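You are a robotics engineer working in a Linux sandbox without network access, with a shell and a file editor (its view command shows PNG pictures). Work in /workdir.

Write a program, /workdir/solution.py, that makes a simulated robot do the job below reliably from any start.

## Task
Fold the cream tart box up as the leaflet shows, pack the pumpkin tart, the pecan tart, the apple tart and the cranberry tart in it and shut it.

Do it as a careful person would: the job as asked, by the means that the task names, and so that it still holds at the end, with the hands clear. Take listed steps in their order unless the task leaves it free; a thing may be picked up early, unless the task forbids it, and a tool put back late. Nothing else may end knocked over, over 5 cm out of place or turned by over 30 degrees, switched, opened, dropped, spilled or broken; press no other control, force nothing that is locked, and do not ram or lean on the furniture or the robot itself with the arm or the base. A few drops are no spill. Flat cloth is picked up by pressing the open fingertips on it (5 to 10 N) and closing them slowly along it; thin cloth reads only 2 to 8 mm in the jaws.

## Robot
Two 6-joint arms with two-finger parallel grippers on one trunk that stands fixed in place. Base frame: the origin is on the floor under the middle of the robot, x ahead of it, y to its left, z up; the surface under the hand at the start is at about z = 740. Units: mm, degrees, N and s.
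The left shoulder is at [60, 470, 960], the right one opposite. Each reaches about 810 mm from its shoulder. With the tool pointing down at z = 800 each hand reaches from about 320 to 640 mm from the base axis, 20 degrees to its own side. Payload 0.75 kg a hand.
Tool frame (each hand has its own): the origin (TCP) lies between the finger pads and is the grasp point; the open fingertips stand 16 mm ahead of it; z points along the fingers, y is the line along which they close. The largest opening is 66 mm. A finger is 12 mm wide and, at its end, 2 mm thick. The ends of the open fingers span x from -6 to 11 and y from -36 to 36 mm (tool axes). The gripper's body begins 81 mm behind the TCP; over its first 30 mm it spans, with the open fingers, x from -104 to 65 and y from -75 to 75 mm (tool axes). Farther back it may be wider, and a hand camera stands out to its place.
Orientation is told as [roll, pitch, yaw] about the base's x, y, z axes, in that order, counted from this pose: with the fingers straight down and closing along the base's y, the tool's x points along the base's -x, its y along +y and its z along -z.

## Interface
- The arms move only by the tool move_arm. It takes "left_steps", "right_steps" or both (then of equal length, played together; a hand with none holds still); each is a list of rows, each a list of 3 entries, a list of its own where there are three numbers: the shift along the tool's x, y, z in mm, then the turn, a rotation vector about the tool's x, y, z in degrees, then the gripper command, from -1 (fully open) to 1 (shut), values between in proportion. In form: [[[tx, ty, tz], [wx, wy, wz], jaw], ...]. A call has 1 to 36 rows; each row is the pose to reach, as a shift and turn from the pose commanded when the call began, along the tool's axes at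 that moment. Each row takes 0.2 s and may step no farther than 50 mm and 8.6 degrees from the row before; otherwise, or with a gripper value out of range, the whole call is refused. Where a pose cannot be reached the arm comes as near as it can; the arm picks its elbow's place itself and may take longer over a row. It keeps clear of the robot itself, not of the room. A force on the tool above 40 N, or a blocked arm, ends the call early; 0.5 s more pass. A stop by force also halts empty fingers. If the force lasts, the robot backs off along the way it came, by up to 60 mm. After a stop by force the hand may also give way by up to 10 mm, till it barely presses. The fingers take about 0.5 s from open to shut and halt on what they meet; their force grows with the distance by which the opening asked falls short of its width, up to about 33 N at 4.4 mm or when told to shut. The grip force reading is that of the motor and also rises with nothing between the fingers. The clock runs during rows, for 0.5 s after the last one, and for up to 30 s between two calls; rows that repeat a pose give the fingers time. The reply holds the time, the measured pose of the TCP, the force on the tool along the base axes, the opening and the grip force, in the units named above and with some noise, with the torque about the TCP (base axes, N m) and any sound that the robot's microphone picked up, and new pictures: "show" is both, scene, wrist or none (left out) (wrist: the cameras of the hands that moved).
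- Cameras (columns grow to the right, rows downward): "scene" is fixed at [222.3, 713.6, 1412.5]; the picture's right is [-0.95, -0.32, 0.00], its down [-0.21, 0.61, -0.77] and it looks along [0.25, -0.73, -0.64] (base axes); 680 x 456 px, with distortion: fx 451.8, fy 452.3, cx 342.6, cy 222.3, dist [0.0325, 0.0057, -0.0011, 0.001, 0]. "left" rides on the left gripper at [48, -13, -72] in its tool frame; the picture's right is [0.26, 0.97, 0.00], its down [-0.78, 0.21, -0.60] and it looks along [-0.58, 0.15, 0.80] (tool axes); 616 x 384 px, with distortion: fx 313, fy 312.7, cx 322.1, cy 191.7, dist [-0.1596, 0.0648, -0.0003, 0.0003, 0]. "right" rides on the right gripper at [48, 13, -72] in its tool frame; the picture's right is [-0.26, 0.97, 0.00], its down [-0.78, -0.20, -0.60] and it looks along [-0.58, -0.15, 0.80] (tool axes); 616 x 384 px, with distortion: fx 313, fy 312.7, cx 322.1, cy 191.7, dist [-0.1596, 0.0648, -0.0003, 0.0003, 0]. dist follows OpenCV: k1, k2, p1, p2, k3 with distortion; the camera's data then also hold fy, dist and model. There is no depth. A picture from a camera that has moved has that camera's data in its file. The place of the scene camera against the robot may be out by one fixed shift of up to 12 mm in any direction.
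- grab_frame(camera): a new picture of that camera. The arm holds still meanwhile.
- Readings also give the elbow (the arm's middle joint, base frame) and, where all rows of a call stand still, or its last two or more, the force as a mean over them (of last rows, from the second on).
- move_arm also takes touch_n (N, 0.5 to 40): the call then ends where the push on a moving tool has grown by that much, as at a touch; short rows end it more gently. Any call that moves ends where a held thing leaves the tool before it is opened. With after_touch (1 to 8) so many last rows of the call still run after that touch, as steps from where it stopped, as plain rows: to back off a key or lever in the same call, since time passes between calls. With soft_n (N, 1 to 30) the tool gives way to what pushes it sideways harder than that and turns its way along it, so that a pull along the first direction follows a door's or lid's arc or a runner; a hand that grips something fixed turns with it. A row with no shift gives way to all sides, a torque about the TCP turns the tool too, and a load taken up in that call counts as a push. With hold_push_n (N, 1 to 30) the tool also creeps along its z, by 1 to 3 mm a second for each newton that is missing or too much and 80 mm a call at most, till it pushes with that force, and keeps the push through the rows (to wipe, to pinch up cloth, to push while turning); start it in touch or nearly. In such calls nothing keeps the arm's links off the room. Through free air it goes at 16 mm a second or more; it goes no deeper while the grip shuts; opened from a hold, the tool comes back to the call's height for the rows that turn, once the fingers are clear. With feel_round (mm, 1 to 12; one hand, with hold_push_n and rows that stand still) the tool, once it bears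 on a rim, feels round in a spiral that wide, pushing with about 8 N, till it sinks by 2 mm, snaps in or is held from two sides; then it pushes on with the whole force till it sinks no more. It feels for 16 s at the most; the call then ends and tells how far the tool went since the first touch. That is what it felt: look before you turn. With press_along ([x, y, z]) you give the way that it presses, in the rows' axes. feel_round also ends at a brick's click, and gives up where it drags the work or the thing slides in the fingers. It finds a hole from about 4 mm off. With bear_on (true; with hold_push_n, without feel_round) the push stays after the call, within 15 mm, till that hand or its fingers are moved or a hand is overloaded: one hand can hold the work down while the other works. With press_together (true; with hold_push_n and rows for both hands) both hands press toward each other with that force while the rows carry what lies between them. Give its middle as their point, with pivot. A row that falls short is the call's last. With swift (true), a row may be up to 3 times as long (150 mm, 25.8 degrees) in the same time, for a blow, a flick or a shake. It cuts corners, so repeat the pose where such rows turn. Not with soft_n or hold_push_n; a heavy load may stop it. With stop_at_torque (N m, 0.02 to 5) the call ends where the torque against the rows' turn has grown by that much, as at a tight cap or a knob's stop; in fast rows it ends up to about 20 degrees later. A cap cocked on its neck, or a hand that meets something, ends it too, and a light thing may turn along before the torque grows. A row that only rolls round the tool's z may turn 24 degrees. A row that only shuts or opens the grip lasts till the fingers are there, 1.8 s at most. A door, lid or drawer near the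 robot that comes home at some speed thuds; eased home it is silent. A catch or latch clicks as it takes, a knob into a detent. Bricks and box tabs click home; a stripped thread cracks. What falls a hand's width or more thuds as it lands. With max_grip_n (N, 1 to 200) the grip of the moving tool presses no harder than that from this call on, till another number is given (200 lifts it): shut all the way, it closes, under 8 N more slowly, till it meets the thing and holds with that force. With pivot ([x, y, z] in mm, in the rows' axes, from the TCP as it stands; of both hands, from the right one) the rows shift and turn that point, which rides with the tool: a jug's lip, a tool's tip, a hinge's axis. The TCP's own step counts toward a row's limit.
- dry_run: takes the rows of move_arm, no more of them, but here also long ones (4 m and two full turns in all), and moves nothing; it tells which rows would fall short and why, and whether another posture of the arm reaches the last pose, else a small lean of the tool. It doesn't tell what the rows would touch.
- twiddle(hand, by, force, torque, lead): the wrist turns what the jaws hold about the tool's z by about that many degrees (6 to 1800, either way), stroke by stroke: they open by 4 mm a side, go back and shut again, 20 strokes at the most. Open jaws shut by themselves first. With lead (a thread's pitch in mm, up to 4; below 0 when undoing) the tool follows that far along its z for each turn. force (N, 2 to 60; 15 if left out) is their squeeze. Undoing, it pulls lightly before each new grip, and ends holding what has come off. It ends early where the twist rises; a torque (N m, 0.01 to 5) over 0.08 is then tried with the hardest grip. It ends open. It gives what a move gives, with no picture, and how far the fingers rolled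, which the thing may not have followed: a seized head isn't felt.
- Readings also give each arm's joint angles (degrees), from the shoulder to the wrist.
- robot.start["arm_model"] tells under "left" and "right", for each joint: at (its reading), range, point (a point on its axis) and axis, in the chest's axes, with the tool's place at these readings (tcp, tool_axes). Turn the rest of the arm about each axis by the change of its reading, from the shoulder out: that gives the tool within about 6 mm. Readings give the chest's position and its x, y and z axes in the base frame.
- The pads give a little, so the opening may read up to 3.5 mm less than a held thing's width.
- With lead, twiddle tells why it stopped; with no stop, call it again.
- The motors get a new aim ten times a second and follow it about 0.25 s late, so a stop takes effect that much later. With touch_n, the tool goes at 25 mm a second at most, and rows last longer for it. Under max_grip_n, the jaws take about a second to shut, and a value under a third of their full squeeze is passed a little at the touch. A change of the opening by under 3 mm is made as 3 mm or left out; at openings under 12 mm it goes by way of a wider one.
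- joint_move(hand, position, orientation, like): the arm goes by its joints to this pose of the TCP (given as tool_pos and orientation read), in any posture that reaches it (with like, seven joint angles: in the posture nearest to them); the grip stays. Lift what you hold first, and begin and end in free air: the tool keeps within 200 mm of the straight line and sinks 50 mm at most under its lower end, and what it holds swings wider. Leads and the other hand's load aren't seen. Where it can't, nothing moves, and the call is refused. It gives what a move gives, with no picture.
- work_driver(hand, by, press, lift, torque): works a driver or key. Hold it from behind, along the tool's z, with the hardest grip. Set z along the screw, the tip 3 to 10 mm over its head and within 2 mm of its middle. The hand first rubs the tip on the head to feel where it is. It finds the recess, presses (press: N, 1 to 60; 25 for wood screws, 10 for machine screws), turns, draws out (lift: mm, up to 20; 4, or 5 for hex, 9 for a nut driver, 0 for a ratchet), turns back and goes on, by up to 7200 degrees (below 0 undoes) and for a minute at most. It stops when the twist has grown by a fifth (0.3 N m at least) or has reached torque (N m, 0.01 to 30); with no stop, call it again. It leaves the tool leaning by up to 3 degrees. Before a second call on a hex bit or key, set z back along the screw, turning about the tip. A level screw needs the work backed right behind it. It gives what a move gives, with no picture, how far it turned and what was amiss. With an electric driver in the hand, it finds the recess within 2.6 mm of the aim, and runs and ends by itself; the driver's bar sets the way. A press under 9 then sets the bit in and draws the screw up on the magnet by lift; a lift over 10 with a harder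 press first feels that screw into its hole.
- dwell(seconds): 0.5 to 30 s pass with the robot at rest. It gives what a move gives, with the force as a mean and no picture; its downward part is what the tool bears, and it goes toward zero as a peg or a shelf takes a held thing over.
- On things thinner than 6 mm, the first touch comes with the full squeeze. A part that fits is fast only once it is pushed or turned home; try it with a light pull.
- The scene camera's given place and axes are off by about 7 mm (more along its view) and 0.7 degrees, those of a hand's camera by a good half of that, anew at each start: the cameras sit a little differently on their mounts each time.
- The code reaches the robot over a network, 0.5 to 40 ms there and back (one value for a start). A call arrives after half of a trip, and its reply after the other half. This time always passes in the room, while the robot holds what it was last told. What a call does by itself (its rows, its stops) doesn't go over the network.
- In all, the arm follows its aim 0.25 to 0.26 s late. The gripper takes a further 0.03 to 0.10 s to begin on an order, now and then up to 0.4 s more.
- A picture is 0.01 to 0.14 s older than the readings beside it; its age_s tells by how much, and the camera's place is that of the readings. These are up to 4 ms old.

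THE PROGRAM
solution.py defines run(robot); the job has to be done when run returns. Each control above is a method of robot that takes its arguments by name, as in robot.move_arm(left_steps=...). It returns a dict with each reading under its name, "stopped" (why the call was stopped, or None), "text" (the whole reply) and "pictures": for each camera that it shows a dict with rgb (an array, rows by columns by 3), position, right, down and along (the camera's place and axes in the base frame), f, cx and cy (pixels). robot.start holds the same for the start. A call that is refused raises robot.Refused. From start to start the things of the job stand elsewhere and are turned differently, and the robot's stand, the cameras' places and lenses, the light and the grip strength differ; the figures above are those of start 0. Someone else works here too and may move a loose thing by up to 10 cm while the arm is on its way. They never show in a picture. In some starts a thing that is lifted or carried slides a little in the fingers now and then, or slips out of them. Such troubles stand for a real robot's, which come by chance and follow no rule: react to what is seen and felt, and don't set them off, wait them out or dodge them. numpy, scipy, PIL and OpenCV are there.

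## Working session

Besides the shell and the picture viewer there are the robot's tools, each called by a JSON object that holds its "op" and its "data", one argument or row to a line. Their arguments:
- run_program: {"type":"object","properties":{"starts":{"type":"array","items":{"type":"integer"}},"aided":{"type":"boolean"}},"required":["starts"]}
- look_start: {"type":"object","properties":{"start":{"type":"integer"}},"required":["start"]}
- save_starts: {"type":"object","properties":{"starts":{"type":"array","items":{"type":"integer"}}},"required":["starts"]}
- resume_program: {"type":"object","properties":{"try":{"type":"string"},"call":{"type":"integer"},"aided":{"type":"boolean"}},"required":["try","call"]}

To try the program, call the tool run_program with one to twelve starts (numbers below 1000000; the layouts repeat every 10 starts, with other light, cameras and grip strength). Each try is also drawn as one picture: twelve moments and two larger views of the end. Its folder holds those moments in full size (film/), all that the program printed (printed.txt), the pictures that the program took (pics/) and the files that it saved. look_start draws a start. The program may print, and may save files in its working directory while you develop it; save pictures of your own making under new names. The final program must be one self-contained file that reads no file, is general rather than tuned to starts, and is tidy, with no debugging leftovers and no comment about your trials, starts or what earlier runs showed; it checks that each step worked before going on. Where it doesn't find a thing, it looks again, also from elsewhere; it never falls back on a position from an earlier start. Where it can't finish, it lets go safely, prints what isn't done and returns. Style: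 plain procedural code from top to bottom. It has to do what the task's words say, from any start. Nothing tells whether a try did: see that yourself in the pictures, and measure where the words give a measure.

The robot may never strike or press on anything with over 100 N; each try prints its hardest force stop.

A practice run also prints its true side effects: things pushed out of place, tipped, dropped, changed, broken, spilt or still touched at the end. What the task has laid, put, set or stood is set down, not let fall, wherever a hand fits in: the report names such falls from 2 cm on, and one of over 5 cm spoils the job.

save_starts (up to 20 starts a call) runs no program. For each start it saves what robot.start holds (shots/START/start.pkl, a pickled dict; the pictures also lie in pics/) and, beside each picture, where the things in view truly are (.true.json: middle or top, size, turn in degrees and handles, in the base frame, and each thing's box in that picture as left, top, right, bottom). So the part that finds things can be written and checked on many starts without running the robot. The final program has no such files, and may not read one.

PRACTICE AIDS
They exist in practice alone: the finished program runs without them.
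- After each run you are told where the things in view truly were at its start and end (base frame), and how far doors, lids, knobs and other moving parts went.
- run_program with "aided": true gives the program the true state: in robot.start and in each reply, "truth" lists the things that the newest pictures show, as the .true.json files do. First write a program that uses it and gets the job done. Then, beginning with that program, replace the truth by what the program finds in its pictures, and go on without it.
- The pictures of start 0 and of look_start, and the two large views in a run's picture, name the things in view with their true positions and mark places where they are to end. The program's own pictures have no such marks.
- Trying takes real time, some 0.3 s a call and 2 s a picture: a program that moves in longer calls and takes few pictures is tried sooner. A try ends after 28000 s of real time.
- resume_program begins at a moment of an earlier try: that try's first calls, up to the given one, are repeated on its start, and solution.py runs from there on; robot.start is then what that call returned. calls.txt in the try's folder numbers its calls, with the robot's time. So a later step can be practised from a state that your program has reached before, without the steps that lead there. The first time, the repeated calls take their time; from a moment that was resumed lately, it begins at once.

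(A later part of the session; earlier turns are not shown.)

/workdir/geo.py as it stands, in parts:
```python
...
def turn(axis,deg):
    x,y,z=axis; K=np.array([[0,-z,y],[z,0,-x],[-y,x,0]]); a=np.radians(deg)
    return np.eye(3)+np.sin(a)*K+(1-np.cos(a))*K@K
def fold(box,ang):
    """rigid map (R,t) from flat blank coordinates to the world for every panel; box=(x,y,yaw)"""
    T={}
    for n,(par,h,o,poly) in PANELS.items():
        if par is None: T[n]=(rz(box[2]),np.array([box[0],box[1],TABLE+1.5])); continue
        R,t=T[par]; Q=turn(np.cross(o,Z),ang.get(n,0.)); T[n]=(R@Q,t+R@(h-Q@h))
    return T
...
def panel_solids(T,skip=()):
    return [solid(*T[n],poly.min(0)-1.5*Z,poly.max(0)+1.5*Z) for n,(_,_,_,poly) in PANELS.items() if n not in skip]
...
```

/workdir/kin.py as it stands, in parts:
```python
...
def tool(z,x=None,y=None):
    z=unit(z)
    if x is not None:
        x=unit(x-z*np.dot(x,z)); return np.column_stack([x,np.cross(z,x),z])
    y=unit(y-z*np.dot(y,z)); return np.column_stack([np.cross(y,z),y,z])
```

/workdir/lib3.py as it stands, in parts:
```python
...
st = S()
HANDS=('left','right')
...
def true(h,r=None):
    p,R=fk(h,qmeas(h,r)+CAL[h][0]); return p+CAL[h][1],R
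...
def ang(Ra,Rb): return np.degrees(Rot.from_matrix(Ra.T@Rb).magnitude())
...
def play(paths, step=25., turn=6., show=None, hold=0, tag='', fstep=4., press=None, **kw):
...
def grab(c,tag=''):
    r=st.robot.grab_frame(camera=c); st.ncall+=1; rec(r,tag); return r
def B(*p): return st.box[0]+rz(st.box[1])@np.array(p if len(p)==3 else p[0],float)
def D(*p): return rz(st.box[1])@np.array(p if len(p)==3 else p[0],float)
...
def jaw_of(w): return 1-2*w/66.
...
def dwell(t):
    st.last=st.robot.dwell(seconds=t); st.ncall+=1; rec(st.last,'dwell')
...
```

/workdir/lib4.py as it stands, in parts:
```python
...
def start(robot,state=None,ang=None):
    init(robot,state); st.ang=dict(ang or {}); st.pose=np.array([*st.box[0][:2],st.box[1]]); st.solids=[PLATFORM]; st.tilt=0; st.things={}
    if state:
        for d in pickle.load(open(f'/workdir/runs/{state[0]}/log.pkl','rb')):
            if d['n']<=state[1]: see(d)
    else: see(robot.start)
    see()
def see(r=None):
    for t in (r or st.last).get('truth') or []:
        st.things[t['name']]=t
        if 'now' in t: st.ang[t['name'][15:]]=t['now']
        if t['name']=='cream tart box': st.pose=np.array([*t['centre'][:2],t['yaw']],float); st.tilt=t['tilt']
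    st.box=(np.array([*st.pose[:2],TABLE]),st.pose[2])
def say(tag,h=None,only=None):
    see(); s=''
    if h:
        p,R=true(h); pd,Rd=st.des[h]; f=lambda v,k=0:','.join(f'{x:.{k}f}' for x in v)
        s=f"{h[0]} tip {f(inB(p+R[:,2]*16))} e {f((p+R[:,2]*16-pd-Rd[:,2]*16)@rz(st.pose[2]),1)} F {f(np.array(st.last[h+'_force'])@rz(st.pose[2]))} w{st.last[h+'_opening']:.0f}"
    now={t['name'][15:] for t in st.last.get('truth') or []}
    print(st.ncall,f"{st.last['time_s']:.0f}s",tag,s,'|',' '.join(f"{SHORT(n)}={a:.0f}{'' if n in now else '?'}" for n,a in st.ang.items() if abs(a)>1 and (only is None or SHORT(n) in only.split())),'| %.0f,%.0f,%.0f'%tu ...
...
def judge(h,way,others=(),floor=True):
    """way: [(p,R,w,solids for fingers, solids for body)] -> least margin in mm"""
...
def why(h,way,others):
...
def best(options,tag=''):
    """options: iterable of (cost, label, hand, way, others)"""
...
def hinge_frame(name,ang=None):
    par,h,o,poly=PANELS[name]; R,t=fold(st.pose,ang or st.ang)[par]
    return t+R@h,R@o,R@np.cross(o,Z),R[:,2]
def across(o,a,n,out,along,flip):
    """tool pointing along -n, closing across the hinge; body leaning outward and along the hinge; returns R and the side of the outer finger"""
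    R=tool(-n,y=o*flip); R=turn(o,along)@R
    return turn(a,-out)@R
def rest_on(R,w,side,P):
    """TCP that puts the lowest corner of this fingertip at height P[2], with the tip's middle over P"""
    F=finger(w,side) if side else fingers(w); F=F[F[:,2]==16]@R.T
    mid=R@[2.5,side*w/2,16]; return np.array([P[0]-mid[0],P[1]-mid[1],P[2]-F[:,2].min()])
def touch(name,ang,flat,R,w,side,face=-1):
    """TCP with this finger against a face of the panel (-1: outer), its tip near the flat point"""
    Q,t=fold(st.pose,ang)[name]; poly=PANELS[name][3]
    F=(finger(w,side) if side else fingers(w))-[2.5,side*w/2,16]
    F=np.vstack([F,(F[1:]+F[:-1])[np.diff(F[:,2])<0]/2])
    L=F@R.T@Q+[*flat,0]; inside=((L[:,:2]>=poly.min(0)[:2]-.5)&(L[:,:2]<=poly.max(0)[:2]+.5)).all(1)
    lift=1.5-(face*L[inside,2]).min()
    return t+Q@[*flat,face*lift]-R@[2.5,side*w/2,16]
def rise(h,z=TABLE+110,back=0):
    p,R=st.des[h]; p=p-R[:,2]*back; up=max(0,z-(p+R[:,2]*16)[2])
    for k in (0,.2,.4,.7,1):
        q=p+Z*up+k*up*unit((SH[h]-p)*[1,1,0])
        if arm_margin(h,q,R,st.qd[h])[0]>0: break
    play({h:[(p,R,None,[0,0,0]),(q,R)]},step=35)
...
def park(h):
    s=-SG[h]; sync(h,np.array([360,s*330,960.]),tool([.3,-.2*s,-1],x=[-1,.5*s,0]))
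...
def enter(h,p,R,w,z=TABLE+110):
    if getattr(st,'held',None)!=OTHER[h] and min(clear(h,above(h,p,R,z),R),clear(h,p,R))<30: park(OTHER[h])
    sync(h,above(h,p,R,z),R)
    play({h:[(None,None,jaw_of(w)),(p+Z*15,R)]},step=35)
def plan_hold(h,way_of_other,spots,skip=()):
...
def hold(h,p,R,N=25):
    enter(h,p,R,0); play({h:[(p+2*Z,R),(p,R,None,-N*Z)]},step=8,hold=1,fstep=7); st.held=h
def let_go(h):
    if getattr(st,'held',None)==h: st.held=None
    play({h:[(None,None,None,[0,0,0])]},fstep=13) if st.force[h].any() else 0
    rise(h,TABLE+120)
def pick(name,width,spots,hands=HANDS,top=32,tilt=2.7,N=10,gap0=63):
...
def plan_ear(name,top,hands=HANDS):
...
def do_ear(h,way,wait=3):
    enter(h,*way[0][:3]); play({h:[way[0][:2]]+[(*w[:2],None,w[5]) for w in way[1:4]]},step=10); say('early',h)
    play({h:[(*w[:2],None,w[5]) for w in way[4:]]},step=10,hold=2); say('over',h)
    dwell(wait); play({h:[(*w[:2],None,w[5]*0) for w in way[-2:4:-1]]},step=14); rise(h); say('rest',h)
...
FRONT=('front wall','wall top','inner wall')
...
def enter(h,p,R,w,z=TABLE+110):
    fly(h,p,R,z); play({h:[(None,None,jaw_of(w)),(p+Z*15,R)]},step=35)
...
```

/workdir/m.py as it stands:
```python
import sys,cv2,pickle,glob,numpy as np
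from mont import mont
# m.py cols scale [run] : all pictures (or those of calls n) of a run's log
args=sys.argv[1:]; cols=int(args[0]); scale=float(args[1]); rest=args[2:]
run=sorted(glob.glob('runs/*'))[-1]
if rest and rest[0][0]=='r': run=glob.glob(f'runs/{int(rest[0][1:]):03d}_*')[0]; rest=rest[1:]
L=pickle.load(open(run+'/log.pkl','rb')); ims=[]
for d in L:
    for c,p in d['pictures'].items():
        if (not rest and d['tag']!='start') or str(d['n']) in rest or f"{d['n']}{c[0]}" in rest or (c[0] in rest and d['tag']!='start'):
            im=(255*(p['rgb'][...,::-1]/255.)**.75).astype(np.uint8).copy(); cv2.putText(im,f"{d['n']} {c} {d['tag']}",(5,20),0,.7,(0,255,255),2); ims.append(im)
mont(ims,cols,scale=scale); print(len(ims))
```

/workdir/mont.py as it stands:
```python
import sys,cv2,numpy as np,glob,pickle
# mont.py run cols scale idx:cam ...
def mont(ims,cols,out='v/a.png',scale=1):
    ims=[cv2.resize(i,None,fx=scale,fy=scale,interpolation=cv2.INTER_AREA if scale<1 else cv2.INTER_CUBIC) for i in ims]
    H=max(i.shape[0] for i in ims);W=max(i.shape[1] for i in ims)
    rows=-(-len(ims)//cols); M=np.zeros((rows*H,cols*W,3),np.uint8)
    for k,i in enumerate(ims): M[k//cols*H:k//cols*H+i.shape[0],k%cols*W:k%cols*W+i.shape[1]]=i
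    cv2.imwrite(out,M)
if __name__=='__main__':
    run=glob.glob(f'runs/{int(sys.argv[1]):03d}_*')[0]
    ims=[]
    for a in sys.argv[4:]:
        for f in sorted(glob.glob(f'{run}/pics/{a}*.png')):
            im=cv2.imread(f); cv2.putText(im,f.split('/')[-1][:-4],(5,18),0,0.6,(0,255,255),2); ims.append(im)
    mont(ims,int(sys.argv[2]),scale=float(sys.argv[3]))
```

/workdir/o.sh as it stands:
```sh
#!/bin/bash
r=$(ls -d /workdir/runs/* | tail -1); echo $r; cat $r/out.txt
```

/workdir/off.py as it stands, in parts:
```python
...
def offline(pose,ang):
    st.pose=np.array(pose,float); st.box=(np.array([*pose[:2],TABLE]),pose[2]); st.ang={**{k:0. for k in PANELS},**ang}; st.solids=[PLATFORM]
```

{"op": "resume_program", "data": {
  "try": "051_start0",
  "call": 167,
  "aided": true
}}

```text
start 0: the program ran to its end; ended at 582 s after 10 calls; force stops 0; side effects: none; picture: runs/052_start0/film.png
truly, at the start (base frame, mm): cream tart box middle [425.0, 19.0, 741.0], turned 13.0 degrees; pumpkin tart middle [360.0, -273.0, 762.0], turned -77.0 degrees; cream tart box inside top [424.0, 21.0, 743.0], turned 13.0 degrees; pecan tart middle [379.0, -356.0, 762.0], turned -37.0 degrees; apple tart middle [454.0, -252.0, 762.0], turned 3.0 degrees; cranberry tart middle [472.0, -335.0, 762.0], turned 43.0 degrees; cream tart box left side middle [321.0, -5.0, 741.0], turned to 0.0 degrees (shut 90.0, open 0.0); cream tart box left front ear middle [345.0, -110.0, 741.0], turned to -0.0 degrees (shut 90.0, open 0.0); cream tart box left back ear middle [296.0, 99.0, 741.0], turned to 0.0 degrees (shut 90.0, open 0.0); cream tart box front wall middle [449.0, -85.0, 741.0], turned to -0.0 degrees (shut 90.0, open 0.0); cream tart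 box back wall middle [400.0, 124.0, 741.0], turned to -0.0 degrees (shut 90.0, open 0.0); cream tart box wall top middle [456.0, -113.0, 741.0], turned to -0.0 degrees (shut 90.0, open 0.0); cream tart box inner wall middle [463.0, -141.0, 741.0], turned to -0.0 degrees (shut 90.0, open 0.0); cream tart box left lid wing middle [282.0, 204.0, 741.0], turned to 0.0 degrees (shut 90.0, open 0.0); serving board middle [416.0, -304.0, 746.0], turned -77.0 degrees; cream tart box right side middle [529.0, 44.0, 741.0], turned to -0.0 degrees (shut 90.0, open 0.0)
truly, at the end (base frame, mm): cream tart box middle [383.0, 92.0, 742.0], turned 15.0 degrees; pumpkin tart middle [360.0, -273.0, 762.0], turned -77.0 degrees; cream tart box inside top [382.0, 94.0, 743.0], turned 15.0 degrees; pecan tart middle [379.0, -356.0, 762.0], turned -37.0 degrees; cream tart box back wall middle [355.0, 196.0, 742.0], turned to -0.0 degrees (shut 90.0, open 0.0); cream tart box inner wall middle [405.0, 8.0, 793.0], turned to 61.2 degrees (shut 90.0, open 0.0); cream tart box wall top middle [411.0, -17.0, 785.0], turned to 55.1 degrees (shut 90.0, open 0.0); cream tart box right side middle [461.0, 113.0, 767.0], turned to 89.9 degrees (shut 90.0, open 0.0); cream tart box left side middle [304.0, 71.0, 767.0], turned to 90.4 degrees (shut 90.0, open 0.0); cream tart box right back ear middle [447.0, 216.0, 767.0], turned to -25.0 degrees (shut 90.0, open 0.0); cream tart box front wall middle [407.0, -2.0, 762.0], turned to 51.8 degrees (shut 90.0, open 0.0); cream tart box left front ear middle [352.0, 2.0, 767.0], turned to 87.8 degrees (shut 90.0, open 0.0); cream tart box left back ear middle [264.0, 167.0, 767.0], turned to -30.2 degrees (shut 90.0, open 0.0); cream tart box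 right front ear middle [453.0, 28.0, 767.0], turned to 87.2 degrees (shut 90.0, open 0.0); cream tart box lid middle [329.0, 294.0, 741.0], turned to 0.0 degrees (shut 90.0, open 0.0); cream tart box right lid wing middle [422.0, 322.0, 742.0], turned to 0.0 degrees (shut 90.0, open 0.0)
truly, parts that move: cream tart box left side turns from 90 (shut) to 0 (open) degrees: 0 at the start, 0 to 91 on the way, 90.4 at the end; cream tart box left front ear turns from 90 (shut) to 0 (open) degrees: -0 at the start, -0 to 109.1 on the way, 87.8 at the end; cream tart box left back ear turns from 90 (shut) to 0 (open) degrees: 0 at the start, -30.2 to 0 on the way, -30.2 at the end; cream tart box front wall turns from 90 (shut) to 0 (open) degrees: -0 at the start, -0.1 to 91.2 on the way, 51.8 at the end; cream tart box back wall turns from 90 (shut) to 0 (open) degrees: -0 at the start, -0.9 to -0 on the way, -0 at the end; cream tart box wall top turns from 90 (shut) to 0 (open) degrees: -0 at the start, -0 to 97.6 on the way, 55.1 at the end; cream tart box inner wall turns from 90 (shut) to 0 (open) degrees: -0 at the start, -0 to 110.6 on the way, 61.2 at the end; cream tart box left lid wing turns from 90 (shut) to 0 (open) degrees: 0 at the start, 0 to 0 on the way, 0 at the end
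```

```bash
cd /workdir; ./o.sh
```

```text
/workdir/runs/052_start0
167 568s start  | LS=90 RS=90 LFE=90 LBE=-30 RBE=-25 RFE=90? FW=89 WT=95 IW=65 | 381,100,16 
32.4
168 570s out 5 ff 27.4 r tip 4,-76,29 e 0.5,-1.0,-1.0 F 5,5,-0 w15 | LS=90 RS=90 LFE=90 RFE=90? FW=89 WT=83 IW=83 | 381,101,16 
169 571s out 10 ff 20.5 r tip 3,-76,29 e -0.5,-0.6,-0.8 F 8,5,-1 w13 | LS=90 RS=90 LFE=90 RFE=90? FW=89 WT=74 IW=97 | 381,100,16 
170 572s out 15 ff 22.0 r tip 3,-76,31 e -0.3,0.5,0.1 F 6,5,-3 w13 | LS=90 RS=90 LFE=90 RFE=90? FW=89 WT=71 IW=102 | 381,100,16 
171 573s out 20 ff 28.9 r tip 3,-76,31 e -0.5,0.8,0.1 F 6,4,-0 w15 | LS=90 RS=90 LFE=90 RFE=90? FW=89 WT=64 IW=104 | 381,100,16 t1
172 575s out 10 ff 32.7 r tip 4,-77,30 e -0.2,-0.5,0.2 F -6,-4,4 w12 | LS=90 RS=90 LFE=90 RFE=90? FW=89 WT=72 IW=101 | 382,101,15 
173 577s out 0 ff 32.7 r tip 2,-77,30 e -0.2,1.1,1.1 F -5,-4,4 w11 | LS=90 RS=90 LFE=90 RFE=90? FW=89 WT=72 IW=102 | 383,102,15 
174 579s out -8 ff 29.0 r tip 3,-78,30 e 0.4,0.3,2.4 F -6,-5,4 w9 | LS=90 RS=90 LFE=90 RFE=90? FW=90 WT=70 IW=111 | 383,102,15 
175 580s open r tip 1,-75,27 e -1.9,0.9,-0.6 F -1,-1,2 w35 | LS=90 RS=90 LFE=90 RFE=90? FW=87 WT=69 IW=83 | 383,99,15 
176 582s rest r tip -4,-64,109 e -1.0,0.6,-1.3 F 1,1,-3 w35 | LS=90 RS=90 LFE=88 LBE=-30 RBE=-25 RFE=90? FW=52 WT=55 IW=61 | 383,92,15 
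```

```bash
cd /workdir; cat > solution.py <<'E'
import sys; sys.path.insert(0,'/workdir')
from lib4 import *
@guard
def run(robot):
    start(robot,('052_start0',174)); say('start'); st.held='left'; h='right'
    def T(t): see(); print(st.ncall,t,'ff',st.last[h+'_finger_force'],'w',st.last[h+'_opening'],[st.ang[k] for k in FRONT],round(sum(st.ang[k] for k in FRONT),1),st.last[h+'_force'],[l for l in st.last['text'].split('\n') if 'sound' in l.lower()],st.pose)
    c,o,a,n=hinge_frame('front wall'); p,R=true(h); w=st.last[h+'_opening']; s=np.sign(R[:,1]@o)
    P=p+R@[2.5,s*w/2,16]; st.des[h]=(p,R); st.force[h]=np.zeros(3); print(np.degrees(np.arcsin(R[2,1]))*s)
    def lean(out,**kw):
        w=st.last[h+'_opening']; Q=turn(a,-out)@R
        play({h:[(P-Q@[2.5,s*w/2,16],Q)]},turn=1.5,hold=1,**kw)
    for N in (20,14,10,7):
        lean(0,max_grip_n=N); T(f'N {N}'); lean(-6); T('in'); lean(4); T('out')
    lean(0,max_grip_n=200,show='wrist'); T('hard')
    play({h:[(None,None,jaw_of(35),[0,0,0])]},hold=2); T('open'); rise(h,back=40); say('rest',h); grab('right')
E
```

```text
(no output)
```

{"op": "resume_program", "data": {
  "try": "052_start0",
  "call": 174,
  "aided": true
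}}

```text
start 0: the program ran to its end; ended at 580 s after 1 calls; force stops 0; side effects: tart box front is still touched; tart box inner is still touched; picture: runs/053_start0/film.png
truly, at the start (base frame, mm): cream tart box middle [425.0, 19.0, 741.0], turned 13.0 degrees; pumpkin tart middle [360.0, -273.0, 762.0], turned -77.0 degrees; cream tart box inside top [424.0, 21.0, 743.0], turned 13.0 degrees; pecan tart middle [379.0, -356.0, 762.0], turned -37.0 degrees; apple tart middle [454.0, -252.0, 762.0], turned 3.0 degrees; cranberry tart middle [472.0, -335.0, 762.0], turned 43.0 degrees; cream tart box left side middle [321.0, -5.0, 741.0], turned to 0.0 degrees (shut 90.0, open 0.0); cream tart box left front ear middle [345.0, -110.0, 741.0], turned to -0.0 degrees (shut 90.0, open 0.0); cream tart box left back ear middle [296.0, 99.0, 741.0], turned to 0.0 degrees (shut 90.0, open 0.0); cream tart box front wall middle [449.0, -85.0, 741.0], turned to -0.0 degrees (shut 90.0, open 0.0); cream tart box back wall middle [400.0, 124.0, 741.0], turned to -0.0 degrees (shut 90.0, open 0.0); cream tart box wall top middle [456.0, -113.0, 741.0], turned to -0.0 degrees (shut 90.0, open 0.0); cream tart box inner wall middle [463.0, -141.0, 741.0], turned to -0.0 degrees (shut 90.0, open 0.0); cream tart box left lid wing middle [282.0, 204.0, 741.0], turned to 0.0 degrees (shut 90.0, open 0.0); serving board middle [416.0, -304.0, 746.0], turned -77.0 degrees; cream tart box right side middle [529.0, 44.0, 741.0], turned to -0.0 degrees (shut 90.0, open 0.0)
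truly, at the end (base frame, mm): cream tart box middle [382.0, 102.0, 742.0], turned 15.0 degrees; cream tart box inside top [382.0, 104.0, 743.0], turned 15.0 degrees; apple tart middle [454.0, -252.0, 762.0], turned 3.0 degrees; cranberry tart middle [472.0, -335.0, 762.0], turned 43.0 degrees; cream tart box wall top middle [403.0, 27.0, 794.0], turned to 69.6 degrees (shut 90.0, open 0.0); cream tart box inner wall middle [402.0, 30.0, 770.0], turned to 110.4 degrees (shut 90.0, open 0.0); cream tart box front wall middle [404.0, 23.0, 767.0], turned to 90.4 degrees (shut 90.0, open 0.0); cream tart box left front ear middle [353.0, 13.0, 767.0], turned to 89.9 degrees (shut 90.0, open 0.0); cream tart box back wall middle [355.0, 206.0, 741.0], turned to 0.0 degrees (shut 90.0, open 0.0); cream tart box left side middle [304.0, 81.0, 767.0], turned to 90.4 degrees (shut 90.0, open 0.0); cream tart box right side middle [461.0, 123.0, 767.0], turned to 90.2 degrees (shut 90.0, open 0.0); cream tart box left back ear middle [263.0, 177.0, 767.0], turned to -30.2 degrees (shut 90.0, open 0.0); cream tart box right back ear middle [446.0, 227.0, 767.0], turned to -25.0 degrees (shut 90.0, open 0.0); cream tart box lid middle [328.0, 304.0, 741.0], turned to -0.0 degrees (shut 90.0, open 0.0); cream tart box left lid wing middle [234.0, 282.0, 742.0], turned to 0.0 degrees (shut 90.0, open 0.0); cream tart box right lid wing middle [421.0, 332.0, 742.0], turned to 0.0 degrees (shut 90.0, open 0.0)
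truly, parts that move: cream tart box left side turns from 90 (shut) to 0 (open) degrees: 0 at the start, 0 to 90.5 on the way, 90.4 at the end; cream tart box left front ear turns from 90 (shut) to 0 (open) degrees: -0 at the start, -0 to 90 on the way, 89.9 at the end; cream tart box left back ear turns from 90 (shut) to 0 (open) degrees: 0 at the start, -30.2 to 0 on the way, -30.2 at the end; cream tart box front wall turns from 90 (shut) to 0 (open) degrees: -0 at the start, -0 to 90.5 on the way, 90.4 at the end; cream tart box back wall turns from 90 (shut) to 0 (open) degrees: -0 at the start, -0.9 to -0 on the way, 0 at the end; cream tart box wall top turns from 90 (shut) to 0 (open) degrees: -0 at the start, -0 to 95.1 on the way, 69.6 at the end; cream tart box inner wall turns from 90 (shut) to 0 (open) degrees: -0 at the start, -0 to 110.6 on the way, 110.4 at the end; cream tart box left lid wing turns from 90 (shut) to 0 (open) degrees: 0 at the start, 0 to 0 on the way, 0 at the end
```

```bash
cd /workdir; ./o.sh; python m.py 2 1
```

```text
/workdir/runs/053_start0
174 579s start  | WT=70 IW=111 FW=90 LFE=90 RS=90 LS=90 RBE=-25 LBE=-30 | 383,102,15 
5.22779585393103
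175 N 20 ff 20.9 w 8.8 [90.4, 69.6, 110.4] 270.4 [4.3, 8.4, 0.0] [] [382. 102.  15.]
Traceback (most recent call last):
  File "/workdir/lib3.py", line 130, in run
    try: f(robot)
         ~^^^^^^^
  File "solution.py", line 13, in run
    lean(0,max_grip_n=N); T(f'N {N}'); lean(-6); T('in'); lean(4); T('out')
                                       ~~~~^^^^
  File "solution.py", line 11, in lean
    play({h:[(P-Q@[2.5,s*w/2,16],Q)]},turn=1.5,hold=1,**kw)
    ~~~~^^^^^^^^^^^^^^^^^^^^^^^^^^^^^^^^^^^^^^^^^^^^^^^^^^^
  File "/workdir/lib3.py", line 70, in play
    if q is None or (q<LO).any() or (q>HI).any(): raise RuntimeError(f'unreachable {tag} {h} {p} {reach(h,p,R)} {q}')
                                                  ^^^^^^^^^^^^^^^^^^^^^^^^^^^^^^^^^^^^^^^^^^^^^^^^^^^^^^^^^^^^^^^^^^^
RuntimeError: unreachable  right [402.   29.2 785.2] 599.9526021235516 [ 60.3  73.2  19.5 -17.   89.   41.3]
Traceback (most recent call last):
  File "/workdir/m.py", line 12, in <module>
    mont(ims,cols,scale=scale); print(len(ims))
    ~~~~^^^^^^^^^^^^^^^^^^^^^^
  File "/workdir/mont.py", line 5, in mont
    H=max(i.shape[0] for i in ims);W=max(i.shape[1] for i in ims)
ValueError: max() iterable argument is empty
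```

```bash
cd /workdir; sed -i "s/lean(-6); T('in'); lean(4); T('out')/lean(7); T('out'); lean(0); T('in')/" solution.py
```

```text
(no output)
```

{"op": "resume_program", "data": {
  "try": "052_start0",
  "call": 174,
  "aided": true
}}

```text
start 0: the program ran to its end; ended at 600 s after 16 calls; force stops 0; side effects: none; picture: runs/054_start0/film.png
truly, at the start (base frame, mm): cream tart box middle [425.0, 19.0, 741.0], turned 13.0 degrees; pumpkin tart middle [360.0, -273.0, 762.0], turned -77.0 degrees; cream tart box inside top [424.0, 21.0, 743.0], turned 13.0 degrees; pecan tart middle [379.0, -356.0, 762.0], turned -37.0 degrees; apple tart middle [454.0, -252.0, 762.0], turned 3.0 degrees; cranberry tart middle [472.0, -335.0, 762.0], turned 43.0 degrees; cream tart box left side middle [321.0, -5.0, 741.0], turned to 0.0 degrees (shut 90.0, open 0.0); cream tart box left front ear middle [345.0, -110.0, 741.0], turned to -0.0 degrees (shut 90.0, open 0.0); cream tart box left back ear middle [296.0, 99.0, 741.0], turned to 0.0 degrees (shut 90.0, open 0.0); cream tart box front wall middle [449.0, -85.0, 741.0], turned to -0.0 degrees (shut 90.0, open 0.0); cream tart box back wall middle [400.0, 124.0, 741.0], turned to -0.0 degrees (shut 90.0, open 0.0); cream tart box wall top middle [456.0, -113.0, 741.0], turned to -0.0 degrees (shut 90.0, open 0.0); cream tart box inner wall middle [463.0, -141.0, 741.0], turned to -0.0 degrees (shut 90.0, open 0.0); cream tart box left lid wing middle [282.0, 204.0, 741.0], turned to 0.0 degrees (shut 90.0, open 0.0); serving board middle [416.0, -304.0, 746.0], turned -77.0 degrees; cream tart box right side middle [529.0, 44.0, 741.0], turned to -0.0 degrees (shut 90.0, open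 0.0)
truly, at the end (base frame, mm): cream tart box middle [384.0, 101.0, 742.0], turned 15.0 degrees; pumpkin tart middle [360.0, -273.0, 762.0], turned -77.0 degrees; cream tart box inside top [383.0, 103.0, 743.0], turned 15.0 degrees; pecan tart middle [379.0, -356.0, 762.0], turned -37.0 degrees; cream tart box back wall middle [356.0, 205.0, 742.0], turned to -0.0 degrees (shut 90.0, open 0.0); cream tart box wall top middle [404.0, 25.0, 793.0], turned to 79.0 degrees (shut 90.0, open 0.0); cream tart box left side middle [305.0, 80.0, 767.0], turned to 90.4 degrees (shut 90.0, open 0.0); cream tart box right side middle [462.0, 122.0, 767.0], turned to 90.1 degrees (shut 90.0, open 0.0); cream tart box inner wall middle [403.0, 29.0, 769.0], turned to 100.0 degrees (shut 90.0, open 0.0); cream tart box front wall middle [405.0, 22.0, 767.0], turned to 89.6 degrees (shut 90.0, open 0.0); cream tart box left front ear middle [354.0, 12.0, 767.0], turned to 89.6 degrees (shut 90.0, open 0.0); cream tart box left back ear middle [265.0, 176.0, 767.0], turned to -30.2 degrees (shut 90.0, open 0.0); cream tart box right back ear middle [447.0, 226.0, 767.0], turned to -24.9 degrees (shut 90.0, open 0.0); cream tart box lid middle [330.0, 303.0, 741.0], turned to 0.0 degrees (shut 90.0, open 0.0); cream tart box left lid wing middle [236.0, 282.0, 742.0], turned to 0.0 degrees (shut 90.0, open 0.0); cream tart box right lid wing middle [423.0, 331.0, 742.0], turned to 0.0 degrees (shut 90.0, open 0.0)
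truly, parts that move: cream tart box left side turns from 90 (shut) to 0 (open) degrees: 0 at the start, 0 to 90.4 on the way, 90.4 at the end; cream tart box left front ear turns from 90 (shut) to 0 (open) degrees: -0 at the start, -0 to 90 on the way, 89.6 at the end; cream tart box left back ear turns from 90 (shut) to 0 (open) degrees: 0 at the start, -30.2 to 0 on the way, -30.2 at the end; cream tart box front wall turns from 90 (shut) to 0 (open) degrees: -0 at the start, -0 to 90.5 on the way, 89.6 at the end; cream tart box back wall turns from 90 (shut) to 0 (open) degrees: -0 at the start, -0.5 to 0.2 on the way, -0 at the end; cream tart box wall top turns from 90 (shut) to 0 (open) degrees: -0 at the start, -0 to 79.5 on the way, 79 at the end; cream tart box inner wall turns from 90 (shut) to 0 (open) degrees: -0 at the start, -0 to 112.6 on the way, 100 at the end; cream tart box left lid wing turns from 90 (shut) to 0 (open) degrees: 0 at the start, 0 to 0 on the way, 0 at the end
```

```bash
cd /workdir; ./o.sh; python m.py 2 1
```

```text
/workdir/runs/054_start0
174 579s start  | WT=70 IW=111 FW=90 LFE=90 RS=90 LS=90 RBE=-25 LBE=-30 | 383,102,15 
5.22779585393103
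175 N 20 ff 20.9 w 8.8 [90.4, 69.6, 110.4] 270.4 [4.4, 8.5, 0.1] [] [382. 102.  15.]
176 out ff 18.4 w 8.3 [90.1, 67.3, 112.6] 270.0 [5.8, 9.4, -1.2] [] [382. 102.  15.]
177 in ff 20.2 w 9.1 [90.5, 74.7, 105.5] 270.7 [-4.8, -8.6, 3.7] [] [384. 102.  15.]
178 N 14 ff 13.7 w 9.1 [90.5, 74.9, 105.3] 270.7 [-3.8, -6.0, 2.4] [] [384. 102.  15.]
179 out ff 12.5 w 8.8 [89.8, 74.1, 106.1] 270.0 [4.3, 7.4, 0.0] [] [383. 101.  15.]
  !!  None ['heard: click, click']
180 in ff 14.2 w 9.1 [90.5, 79.4, 100.9] 270.8 [-2.8, -5.7, 3.4] [] [383. 102.  15.]
181 N 10 ff 10.5 w 9.4 [90.5, 79.4, 100.9] 270.8 [-3.6, -4.9, 4.3] [] [384. 102.  15.]
182 out ff 9.8 w 9.1 [89.7, 79.4, 100.9] 270.0 [5.3, 8.3, -2.4] [] [383. 101.  15.]
183 in ff 10.6 w 9.4 [90.5, 79.4, 100.9] 270.8 [-3.5, -6.7, 2.2] [] [384. 101.  15.]
184 N 7 ff 7.8 w 9.6 [90.5, 79.4, 100.9] 270.8 [-4.5, -6.7, 2.9] [] [383. 101.  15.]
185 out ff 6.3 w 9.1 [89.7, 79.4, 100.9] 270.0 [5.0, 6.1, -0.9] [] [383. 101.  15.]
186 in ff 6.9 w 9.6 [90.5, 79.5, 100.9] 270.9 [-3.6, -6.5, 1.3] [] [384. 101.  15.]
187 hard ff 33.4 w 8.8 [90.5, 79.4, 101.0] 270.9 [-3.5, -7.6, 2.6] [] [384. 101.  15.]
188 open ff 0.1 w 34.8 [89.6, 79.0, 100.0] 268.6 [0.7, 1.5, 0.7] [] [384. 101.  15.]
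189 600s rest r tip -6,-72,108 e 0.5,0.8,-2.1 F 3,2,-2 w35 | WT=79 IW=100 FW=90 LFE=90 RS=90 LS=90 RBE=-25 LBE=-30 | 384,101,15 
2
```

```bash
cd /workdir; cat >> lib4.py <<'E'
LID=('back wall','lid','lid flap'); WINGS=('left lid wing','right lid wing')
def plan_lift(hands=HANDS):
    c,o,a,n=hinge_frame('lid flap'); opts=[]; w=30; a0=np.array([st.ang.get(k,0) for k in LID])
    for h,out,along,flip in itertools.product(hands,(30,25),(0,-12,12,-24,24,-36,36),(1,-1)):
        way=[]
        for th,r,k in ((None,56,1),(None,38,1),((4,0,0),35,1),((12,0,0),33,1),((25,2,0),31,1),((40,5,0),30,.8),((55,10,0),30,.5),((70,18,0),30,.2),((82,28,0),30,0),((90,38,0),30,0)):
            R=across(o,a,n,out*k,along,flip); ang={**st.ang,**dict(zip(LID,a0 if th is None else np.maximum(th,a0)))}; T=fold(st.pose,ang)
            p=touch('lid flap',ang,(0,286+r),R,w,flip) if th else rest_on(R,w,flip,B(0,286+r,.5))
            way.append((p,R,w,panel_solids(T,LID+WINGS),panel_solids(T)))
        opts.append((abs(along)/6+(30-out),(out,along,flip),h,way,()))
    return best(opts,'lift lid')[1:]
def lift_lid(h,way):
    only='BW L LF LBE RBE'
    enter(h,*way[0][:3]); play({h:[w[:2] for w in way[:2]]},step=6,hold=1); say('under',h,only)
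    for k in (slice(2,5),slice(5,7),slice(7,8),slice(8,9),slice(9,10)): play({h:[w[:2] for w in way[k]]},step=14); say('raise',h,only)
    dwell(3); play({h:[w[:2] for w in way[-2:4:-1]]},step=25); p,R=st.des[h]; play({h:[(p-R[:,2]*40,R)]}); say('rest',h,only); grab('scene'); say('')
E
cat > solution.py <<'E'
import sys; sys.path.insert(0,'/workdir')
from lib4 import *
@guard
def run(robot):
    start(robot,('054_start0',189)); say('start'); st.held='left'; h='right'
    let_go('left'); park('left')
    R=tool(D(0,.35,-1),y=D(0,1,0)*np.sign(true(h)[1][:,1]@D(0,1,0))); p=rest_on(R,0,0,B(0,-76.5,55))
    enter(h,p,R,0)
    for N in (10,20,28): play({h:[(p,R,None,-N*Z)]},step=5,hold=2); say(f'press {N}',h,'WT IW FW')
    let_go(h); see()
    ways=[plan_ear(e,146,['left'])[1] for e in ('right back ear','left back ear')]
    hold(h,*plan_hold(h,ways[0]+ways[1],[(0,-35),(0,-45),(20,-45),(-20,-45)])); say('hold',h)
    for e in ('right back ear','left back ear'):
        see(); g,way=plan_ear(e,146,['left']); do_ear(g,way)
    pick('lid flap',42.9,(0,20,-20),['left'],gap0=62)
    lift_lid(*plan_lift(['left']))
E
```

```text
(no output)
```

{"op": "resume_program", "data": {
  "try": "054_start0",
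  "call": 189,
  "aided": true
}}

```text
start 0: the program ran to its end; ended at 614 s after 10 calls; force stops 0; side effects: none; picture: runs/055_start0/film.png
truly, at the start (base frame, mm): cream tart box middle [425.0, 19.0, 741.0], turned 13.0 degrees; pumpkin tart middle [360.0, -273.0, 762.0], turned -77.0 degrees; cream tart box inside top [424.0, 21.0, 743.0], turned 13.0 degrees; pecan tart middle [379.0, -356.0, 762.0], turned -37.0 degrees; apple tart middle [454.0, -252.0, 762.0], turned 3.0 degrees; cranberry tart middle [472.0, -335.0, 762.0], turned 43.0 degrees; cream tart box left side middle [321.0, -5.0, 741.0], turned to 0.0 degrees (shut 90.0, open 0.0); cream tart box left front ear middle [345.0, -110.0, 741.0], turned to -0.0 degrees (shut 90.0, open 0.0); cream tart box left back ear middle [296.0, 99.0, 741.0], turned to 0.0 degrees (shut 90.0, open 0.0); cream tart box front wall middle [449.0, -85.0, 741.0], turned to -0.0 degrees (shut 90.0, open 0.0); cream tart box back wall middle [400.0, 124.0, 741.0], turned to -0.0 degrees (shut 90.0, open 0.0); cream tart box wall top middle [456.0, -113.0, 741.0], turned to -0.0 degrees (shut 90.0, open 0.0); cream tart box inner wall middle [463.0, -141.0, 741.0], turned to -0.0 degrees (shut 90.0, open 0.0); cream tart box left lid wing middle [282.0, 204.0, 741.0], turned to 0.0 degrees (shut 90.0, open 0.0); serving board middle [416.0, -304.0, 746.0], turned -77.0 degrees; cream tart box right side middle [529.0, 44.0, 741.0], turned to -0.0 degrees (shut 90.0, open 0.0)
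truly, at the end (base frame, mm): cream tart box middle [384.0, 102.0, 742.0], turned 15.0 degrees; pumpkin tart middle [360.0, -273.0, 762.0], turned -77.0 degrees; cream tart box inside top [383.0, 103.0, 743.0], turned 15.0 degrees; pecan tart middle [379.0, -356.0, 762.0], turned -37.0 degrees; apple tart middle [454.0, -252.0, 762.0], turned 3.0 degrees; cranberry tart middle [472.0, -335.0, 762.0], turned 43.0 degrees; cream tart box wall top middle [404.0, 26.0, 793.0], turned to 79.0 degrees (shut 90.0, open 0.0); cream tart box inner wall middle [403.0, 29.0, 769.0], turned to 100.0 degrees (shut 90.0, open 0.0); cream tart box front wall middle [405.0, 23.0, 767.0], turned to 89.6 degrees (shut 90.0, open 0.0); cream tart box left front ear middle [354.0, 12.0, 767.0], turned to 89.6 degrees (shut 90.0, open 0.0); cream tart box right side middle [462.0, 123.0, 767.0], turned to 90.1 degrees (shut 90.0, open 0.0); cream tart box left side middle [305.0, 81.0, 767.0], turned to 90.4 degrees (shut 90.0, open 0.0); cream tart box lid middle [330.0, 304.0, 741.0], turned to 0.0 degrees (shut 90.0, open 0.0); cream tart box right lid wing middle [422.0, 332.0, 742.0], turned to 0.0 degrees (shut 90.0, open 0.0); cream tart box lid flap middle [305.0, 398.0, 742.0], turned to 0.0 degrees (shut 90.0, open 0.0); cream tart box back wall middle [356.0, 205.0, 742.0], turned to -0.0 degrees (shut 90.0, open 0.0)
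truly, parts that move: cream tart box left side turns from 90 (shut) to 0 (open) degrees: 0 at the start, 0 to 90.4 on the way, 90.4 at the end; cream tart box left front ear turns from 90 (shut) to 0 (open) degrees: -0 at the start, -0 to 90 on the way, 89.6 at the end; cream tart box left back ear turns from 90 (shut) to 0 (open) degrees: 0 at the start, -30.2 to 0 on the way, -30.2 at the end; cream tart box front wall turns from 90 (shut) to 0 (open) degrees: -0 at the start, -0 to 90.5 on the way, 89.6 at the end; cream tart box back wall turns from 90 (shut) to 0 (open) degrees: -0 at the start, -0.5 to 0.2 on the way, -0 at the end; cream tart box wall top turns from 90 (shut) to 0 (open) degrees: -0 at the start, -0 to 79.5 on the way, 79 at the end; cream tart box inner wall turns from 90 (shut) to 0 (open) degrees: -0 at the start, -0 to 112.6 on the way, 100 at the end; cream tart box left lid wing turns from 90 (shut) to 0 (open) degrees: 0 at the start, 0 to 0 on the way, 0 at the end
```

```bash
cd /workdir; ./o.sh
```

```text
/workdir/runs/055_start0
189 600s start  | WT=79 IW=100 FW=90 LFE=90 LS=90 RS=90 LBE=-30 RBE=-25 | 384,101,15 
195 609s press 10 r tip 4,-79,54 e 1.3,-2.0,-1.3 F 1,1,7 w0 | WT=79 IW=100 FW=90 | 384,101,15 
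196 611s press 20 r tip 4,-79,54 e 1.4,-3.0,-1.9 F -1,-0,11 w0 | WT=79 IW=100 FW=90 | 384,101,15 
197 612s press 28 r tip 4,-79,54 e 1.4,-3.0,-1.9 F 1,-0,20 w0 | WT=79 IW=100 FW=90 | 384,101,15 
   plan fold right back ear left (20, 8, 0, 1) margin 30 
   plan fold left back ear left (4, -8, 20, -1) margin 27 
   plan hold right (0, -35, 50, 20, 0) margin -0 {'reach': (8, 0), 'finger': (8, 0), 'other': (-31, 0), 'q2': (0, 0)}
Traceback (most recent call last):
  File "/workdir/lib3.py", line 130, in run
    try: f(robot)
         ~^^^^^^^
  File "solution.py", line 12, in run
    hold(h,*plan_hold(h,ways[0]+ways[1],[(0,-35),(0,-45),(20,-45),(-20,-45)])); say('hold',h)
            ~~~~~~~~~^^^^^^^^^^^^^^^^^^^^^^^^^^^^^^^^^^^^^^^^^^^^^^^^^^^^^^^^
  File "/workdir/lib4.py", line 113, in plan_hold
    return best(opts,'hold')[2][0][:2]
           ~~~~^^^^^^^^^^^^^
  File "/workdir/lib4.py", line 61, in best
    if top[1]<0: raise RuntimeError('no plan '+tag)
                 ^^^^^^^^^^^^^^^^^^^^^^^^^^^^^^^^^^
RuntimeError: no plan hold
```

```bash
cd /workdir; cat >> lib4.py <<'E'
def carry_front(goal,h='right',depth=30):
    see(); here=st.pose.copy(); opts=[]
    for (k,s),along,flip in itertools.product(enumerate((0,-25,25)),(0,-12,12,-24,24,-36,36),(1,-1)):
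        way=[]
        for f in (0,.5,1):
            T=fold(here+f*(np.array(goal)-here),st.ang); Q,t=T['floor']
            R=turn(Q[:,1],along)@tool(-Z,y=flip*Q[:,1]); P=t+Q@[s,-78.5,51-depth]
            way.append((P-R@[2.5,0,16],R,30 if f==0 else 9,panel_solids(T,FRONT+('left front ear','right front ear')),panel_solids(T)))
        opts.append((k+abs(along)/6,(s,along,flip),h,way,()))
    label,h,way=best(opts,'carry')
    p,R=way[0][:2]; enter(h,p-R[:,2]*25,R,30); play({h:[(p,R)]},step=12); play({h:[(None,None,1)]},hold=1); say('gripped',h)
    play({h:[w[:2] for w in way[1:]]},step=10,turn=3,hold=2); say('moved',h); st.held=h
E
cat > solution.py <<'E'
import sys; sys.path.insert(0,'/workdir')
from lib4 import *
@guard
def run(robot):
    start(robot,('055_start0',199)); say('start'); h='right'
    carry_front((400,30,15))
    for e in ('right back ear','left back ear'):
        see(); g,way=plan_ear(e,146,['left']); do_ear(g,way)
    pick('lid flap',42.9,(0,20,-20),['left'],gap0=62)
    lift_lid(*plan_lift(['left']))
E
```

```text
(no output)
```

{"op": "resume_program", "data": {
  "try": "055_start0",
  "call": 199,
  "aided": true
}}

```text
start 0: the program ran to its end; ended at 686 s after 32 calls; force stops 0; side effects: tart box front is still touched; tart box inner is still touched; picture: runs/056_start0/film.png
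truly, at the start (base frame, mm): cream tart box middle [425.0, 19.0, 741.0], turned 13.0 degrees; pumpkin tart middle [360.0, -273.0, 762.0], turned -77.0 degrees; cream tart box inside top [424.0, 21.0, 743.0], turned 13.0 degrees; pecan tart middle [379.0, -356.0, 762.0], turned -37.0 degrees; apple tart middle [454.0, -252.0, 762.0], turned 3.0 degrees; cranberry tart middle [472.0, -335.0, 762.0], turned 43.0 degrees; cream tart box left side middle [321.0, -5.0, 741.0], turned to 0.0 degrees (shut 90.0, open 0.0); cream tart box left front ear middle [345.0, -110.0, 741.0], turned to -0.0 degrees (shut 90.0, open 0.0); cream tart box left back ear middle [296.0, 99.0, 741.0], turned to 0.0 degrees (shut 90.0, open 0.0); cream tart box front wall middle [449.0, -85.0, 741.0], turned to -0.0 degrees (shut 90.0, open 0.0); cream tart box back wall middle [400.0, 124.0, 741.0], turned to -0.0 degrees (shut 90.0, open 0.0); cream tart box wall top middle [456.0, -113.0, 741.0], turned to -0.0 degrees (shut 90.0, open 0.0); cream tart box inner wall middle [463.0, -141.0, 741.0], turned to -0.0 degrees (shut 90.0, open 0.0); cream tart box left lid wing middle [282.0, 204.0, 741.0], turned to 0.0 degrees (shut 90.0, open 0.0); serving board middle [416.0, -304.0, 746.0], turned -77.0 degrees; cream tart box right side middle [529.0, 44.0, 741.0], turned to -0.0 degrees (shut 90.0, open 0.0)
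truly, at the end (base frame, mm): cream tart box middle [401.0, 28.0, 747.0], turned 15.0 degrees; cream tart box inside top [401.0, 30.0, 748.0], turned 15.0 degrees; pecan tart middle [379.0, -356.0, 762.0], turned -37.0 degrees; cream tart box inner wall middle [421.0, -43.0, 775.0], turned to 101.3 degrees (shut 90.0, open 0.0); cream tart box front wall middle [423.0, -50.0, 774.0], turned to 89.7 degrees (shut 90.0, open 0.0); cream tart box wall top middle [422.0, -46.0, 800.0], turned to 79.1 degrees (shut 90.0, open 0.0); cream tart box left front ear middle [371.0, -60.0, 774.0], turned to 89.6 degrees (shut 90.0, open 0.0); cream tart box left side middle [323.0, 8.0, 772.0], turned to 90.1 degrees (shut 90.0, open 0.0); cream tart box right side middle [480.0, 50.0, 772.0], turned to 90.1 degrees (shut 90.0, open 0.0); cream tart box lid flap middle [322.0, 323.0, 748.0], turned to 19.1 degrees (shut 90.0, open 0.0); cream tart box lid middle [347.0, 230.0, 742.0], turned to 1.6 degrees (shut 90.0, open 0.0); cream tart box left back ear middle [330.0, 92.0, 770.0], turned to 88.3 degrees (shut 90.0, open 0.0); cream tart box right lid wing middle [439.0, 259.0, 742.0], turned to 0.1 degrees (shut 90.0, open 0.0); cream tart box back wall middle [373.0, 132.0, 744.0], turned to -0.6 degrees (shut 90.0, open 0.0); cream tart box left lid wing middle [253.0, 208.0, 742.0], turned to 0.0 degrees (shut 90.0, open 0.0); serving board middle [416.0, -304.0, 746.0], turned -77.0 degrees
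truly, parts that move: cream tart box left side turns from 90 (shut) to 0 (open) degrees: 0 at the start, 0 to 90.4 on the way, 90.1 at the end; cream tart box left front ear turns from 90 (shut) to 0 (open) degrees: -0 at the start, -0 to 89.6 on the way, 89.6 at the end; cream tart box left back ear turns from 90 (shut) to 0 (open) degrees: 0 at the start, -30.2 to 153.6 on the way, 88.3 at the end; cream tart box front wall turns from 90 (shut) to 0 (open) degrees: -0 at the start, -0 to 89.9 on the way, 89.7 at the end; cream tart box back wall turns from 90 (shut) to 0 (open) degrees: -0 at the start, -0.6 to 0.3 on the way, -0.6 at the end; cream tart box wall top turns from 90 (shut) to 0 (open) degrees: -0 at the start, -0 to 79.4 on the way, 79.1 at the end; cream tart box inner wall turns from 90 (shut) to 0 (open) degrees: -0 at the start, -0 to 101.3 on the way, 101.3 at the end; cream tart box left lid wing turns from 90 (shut) to 0 (open) degrees: 0 at the start, 0 to 0 on the way, 0 at the end
```

```bash
cd /workdir; ./o.sh
```

```text
/workdir/runs/056_start0
199 614s start  | WT=79 LS=90 RS=90 IW=100 FW=90 LFE=90 LBE=-30 RBE=-25 | 384,102,15 
   plan carry right (0, -12, -1) margin 29 
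203 621s gripped r tip -2,-78,21 e 1.5,0.2,-0.7 F -4,-4,2 w8 | WT=79 LS=90 RS=90 IW=101 FW=90 LFE=90 LBE=-30 RBE=-25 | 385,102,15 
204 624s moved r tip 0,-78,23 e 0.5,1.5,0.8 F 6,4,-2 w8 | WT=79 LS=90 RS=90 IW=101 FW=90 LFE=90 LBE=-30 RBE=-25 | 398,30,15 
   plan fold right back ear left (20, 8, 0, 1) margin 30 
207 631s early l tip 39,122,28 e 2.1,0.9,0.1 F 4,-5,-2 w66 | WT=79 LS=90 RS=90 IW=101 FW=90 LFE=90 LBE=-30 RBE=17 | 398,30,16 
208 634s over l tip 10,53,30 e 5.2,0.6,1.5 F -3,4,1 w66 | WT=79 LS=90 RS=90 IW=101 FW=90 LFE=90 LBE=-30 RBE=146 | 403,27,15 
211 641s rest l tip 7,106,109 e 0.3,-0.8,-1.2 F -1,-1,-2 w66 | WT=79 LS=90 RS=90 IW=101 FW=90 LFE=90 LBE=-30 RBE=84 | 402,28,15 
   plan fold left back ear left (12, 8, 0, -1) margin 1 {'room': (8, 0), 'finger': (1, 8)}
214 648s early l tip -39,120,28 e -0.8,-0.4,-0.4 F -2,3,2 w66 | WT=79 LS=90 RS=90 IW=101 FW=90 LFE=90 LBE=17 RBE=84 | 402,29,15 
215 651s over l tip -12,48,28 e -4.0,-1.8,-0.2 F -2,6,1 w66 | WT=79 LS=90 RS=90 IW=101 FW=90 LFE=90 LBE=154 RBE=111 | 403,27,15 t1
218 658s rest l tip -13,104,109 e 1.6,0.2,-0.7 F -1,0,-3 w66 | WT=79 LS=90 RS=90 IW=101 FW=90 LFE=90 LBE=88 RBE=67 | 403,29,14 t1
   plan pick lid flap left (20, 0, 1) margin 30 
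222 664s pressed tq 0.27 tilt 2.9 ff 0 l tip 22,301,1 e -1.0,1.4,-1.1 F 0,-1,16 w66 | WT=79 LS=90 RS=90 IW=101 FW=90 LFE=90 LBE=88 RBE=67 | 402,29,14 t1
223 664s sweep 2.7 tq -0.39 tilt 2.4 ff 1 l tip 22,301,0 e -1.7,1.7,-2.1 F 2,-1,12 w66 | WT=79 LS=90 RS=90 IW=101 FW=90 LFE=90 LBE=88 RBE=67 L=2 | 402,29,14 t1
224 670s grip tq -0.51 tilt 2.3 ff 8 l tip 21,300,0 e -2.1,0.0,-1.8 F 1,-1,13 w61 | WT=79 LS=90 RS=90 IW=101 FW=90 LFE=90 LBE=88 RBE=67 L=3 | 402,29,14 t1
225 672s turn tq -0.54 tilt -13.7 ff 5 l tip 21,300,9 e -2.1,2.2,-2.5 F 0,2,11 w54 | WT=79 LS=90 RS=90 IW=101 FW=90 LFE=90 LBE=88 RBE=67 L=3 LF=22 | 402,30,14 t1
226 674s back tq -0.59 tilt 1.7 ff 0 l tip 21,309,1 e -1.3,7.7,-1.6 F -3,8,24 w65 | WT=79 LS=90 RS=90 IW=101 FW=90 LFE=90 LBE=88 RBE=67 L=3 LF=6 | 403,28,14 t1
227 679s grip tq -0.41 tilt 2.2 ff 8 l tip 21,303,1 e -1.5,2.0,-1.5 F -1,1,15 w53 | WT=79 LS=90 RS=90 IW=101 FW=90 LFE=90 LBE=88 RBE=67 L=3 LF=6 | 403,28,14 t1
228 682s turn tq -0.06 tilt -32.6 ff 8 l tip 26,304,14 e -0.4,5.5,-4.8 F 0,5,7 w39 | WT=79 LS=90 RS=90 IW=101 FW=90 LFE=90 LBE=88 RBE=67 L=2 LF=42 | 405,26,15 t2
231 686s picked  | WT=79 LS=90 RS=90 IW=101 FW=90 LFE=90 LBE=88 RBE=67 L=2 LF=19 | 401,28,15 t1
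   plan lift lid left (30, -36, -1) margin -15 {'room': (-18, 2), 'sing': (15, 4), 'reach': (6, 9)}
Traceback (most recent call last):
  File "/workdir/lib3.py", line 130, in run
    try: f(robot)
         ~^^^^^^^
  File "solution.py", line 10, in run
    lift_lid(*plan_lift(['left']))
              ~~~~~~~~~^^^^^^^^^^
  File "/workdir/lib4.py", line 311, in plan_lift
    return best(opts,'lift lid')[1:]
           ~~~~^^^^^^^^^^^^^^^^^
  File "/workdir/lib4.py", line 61, in best
    if top[1]<0: raise RuntimeError('no plan '+tag)
                 ^^^^^^^^^^^^^^^^^^^^^^^^^^^^^^^^^^
RuntimeError: no plan lift lid
```

```bash
cd /workdir; cat off.py; cat > t5.py <<'E'
from off import *
import lib4
offline((401,28,15),{'lid flap':19,'back wall':0,'lid':0,'left side':90,'right side':90,'front wall':90,'wall top':80,'inner wall':100,'left back ear':85,'right back ear':85,'left front ear':90,'right front ear':90})
def best(options,tag=''):
    for cost,label,h,way,others in options:
        if label[0]==30: print(label,round(judge(h,way,others)),why(h,way,others))
    raise SystemExit
lib4.best=best
plan_lift(['left'])
E
python t5.py
```

```text
import sys; sys.path.insert(0,'/workdir')
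from lib4 import *
def offline(pose,ang):
    st.pose=np.array(pose,float); st.box=(np.array([*pose[:2],TABLE]),pose[2]); st.ang={**{k:0. for k in PANELS},**ang}; st.solids=[PLATFORM]
(30, 0, 1) -135 {'reach': (-39, 9)}
(30, 0, -1) -50 {'room': (-3, 0), 'q6': (12, 4), 'reach': (-37, 9)}
(30, -12, 1) -120 {'sing': (12, 3), 'reach': (-22, 9)}
(30, -12, -1) -50 {'room': (-13, 0), 'sing': (12, 3), 'q6': (8, 4), 'reach': (-21, 9)}
(30, 12, 1) -112 {'reach': (-54, 9)}
(30, 12, -1) -50 {'q6': (14, 4), 'reach': (-52, 9)}
(30, -24, 1) -50 {'room': (13, 0), 'sing': (-12, 4), 'reach': (-7, 9)}
(30, -24, -1) -50 {'room': (-18, 2), 'q4': (12, 1), 'sing': (-13, 4), 'reach': (-5, 9)}
(30, 24, 1) -126 {'reach': (-69, 9)}
(30, 24, -1) -50 {'q6': (9, 5), 'reach': (-67, 9)}
(30, -36, 1) -50 {'room': (-6, 0), 'q4': (10, 0), 'q6': (-17, 4), 'sing': (13, 4), 'reach': (7, 9)}
(30, -36, -1) -16 {'room': (-16, 0), 'q4': (14, 0), 'sing': (15, 4), 'reach': (8, 9)}
(30, 36, 1) -139 {'reach': (-83, 9)}
(30, 36, -1) -50 {'q6': (3, 5), 'reach': (-81, 9)}
```

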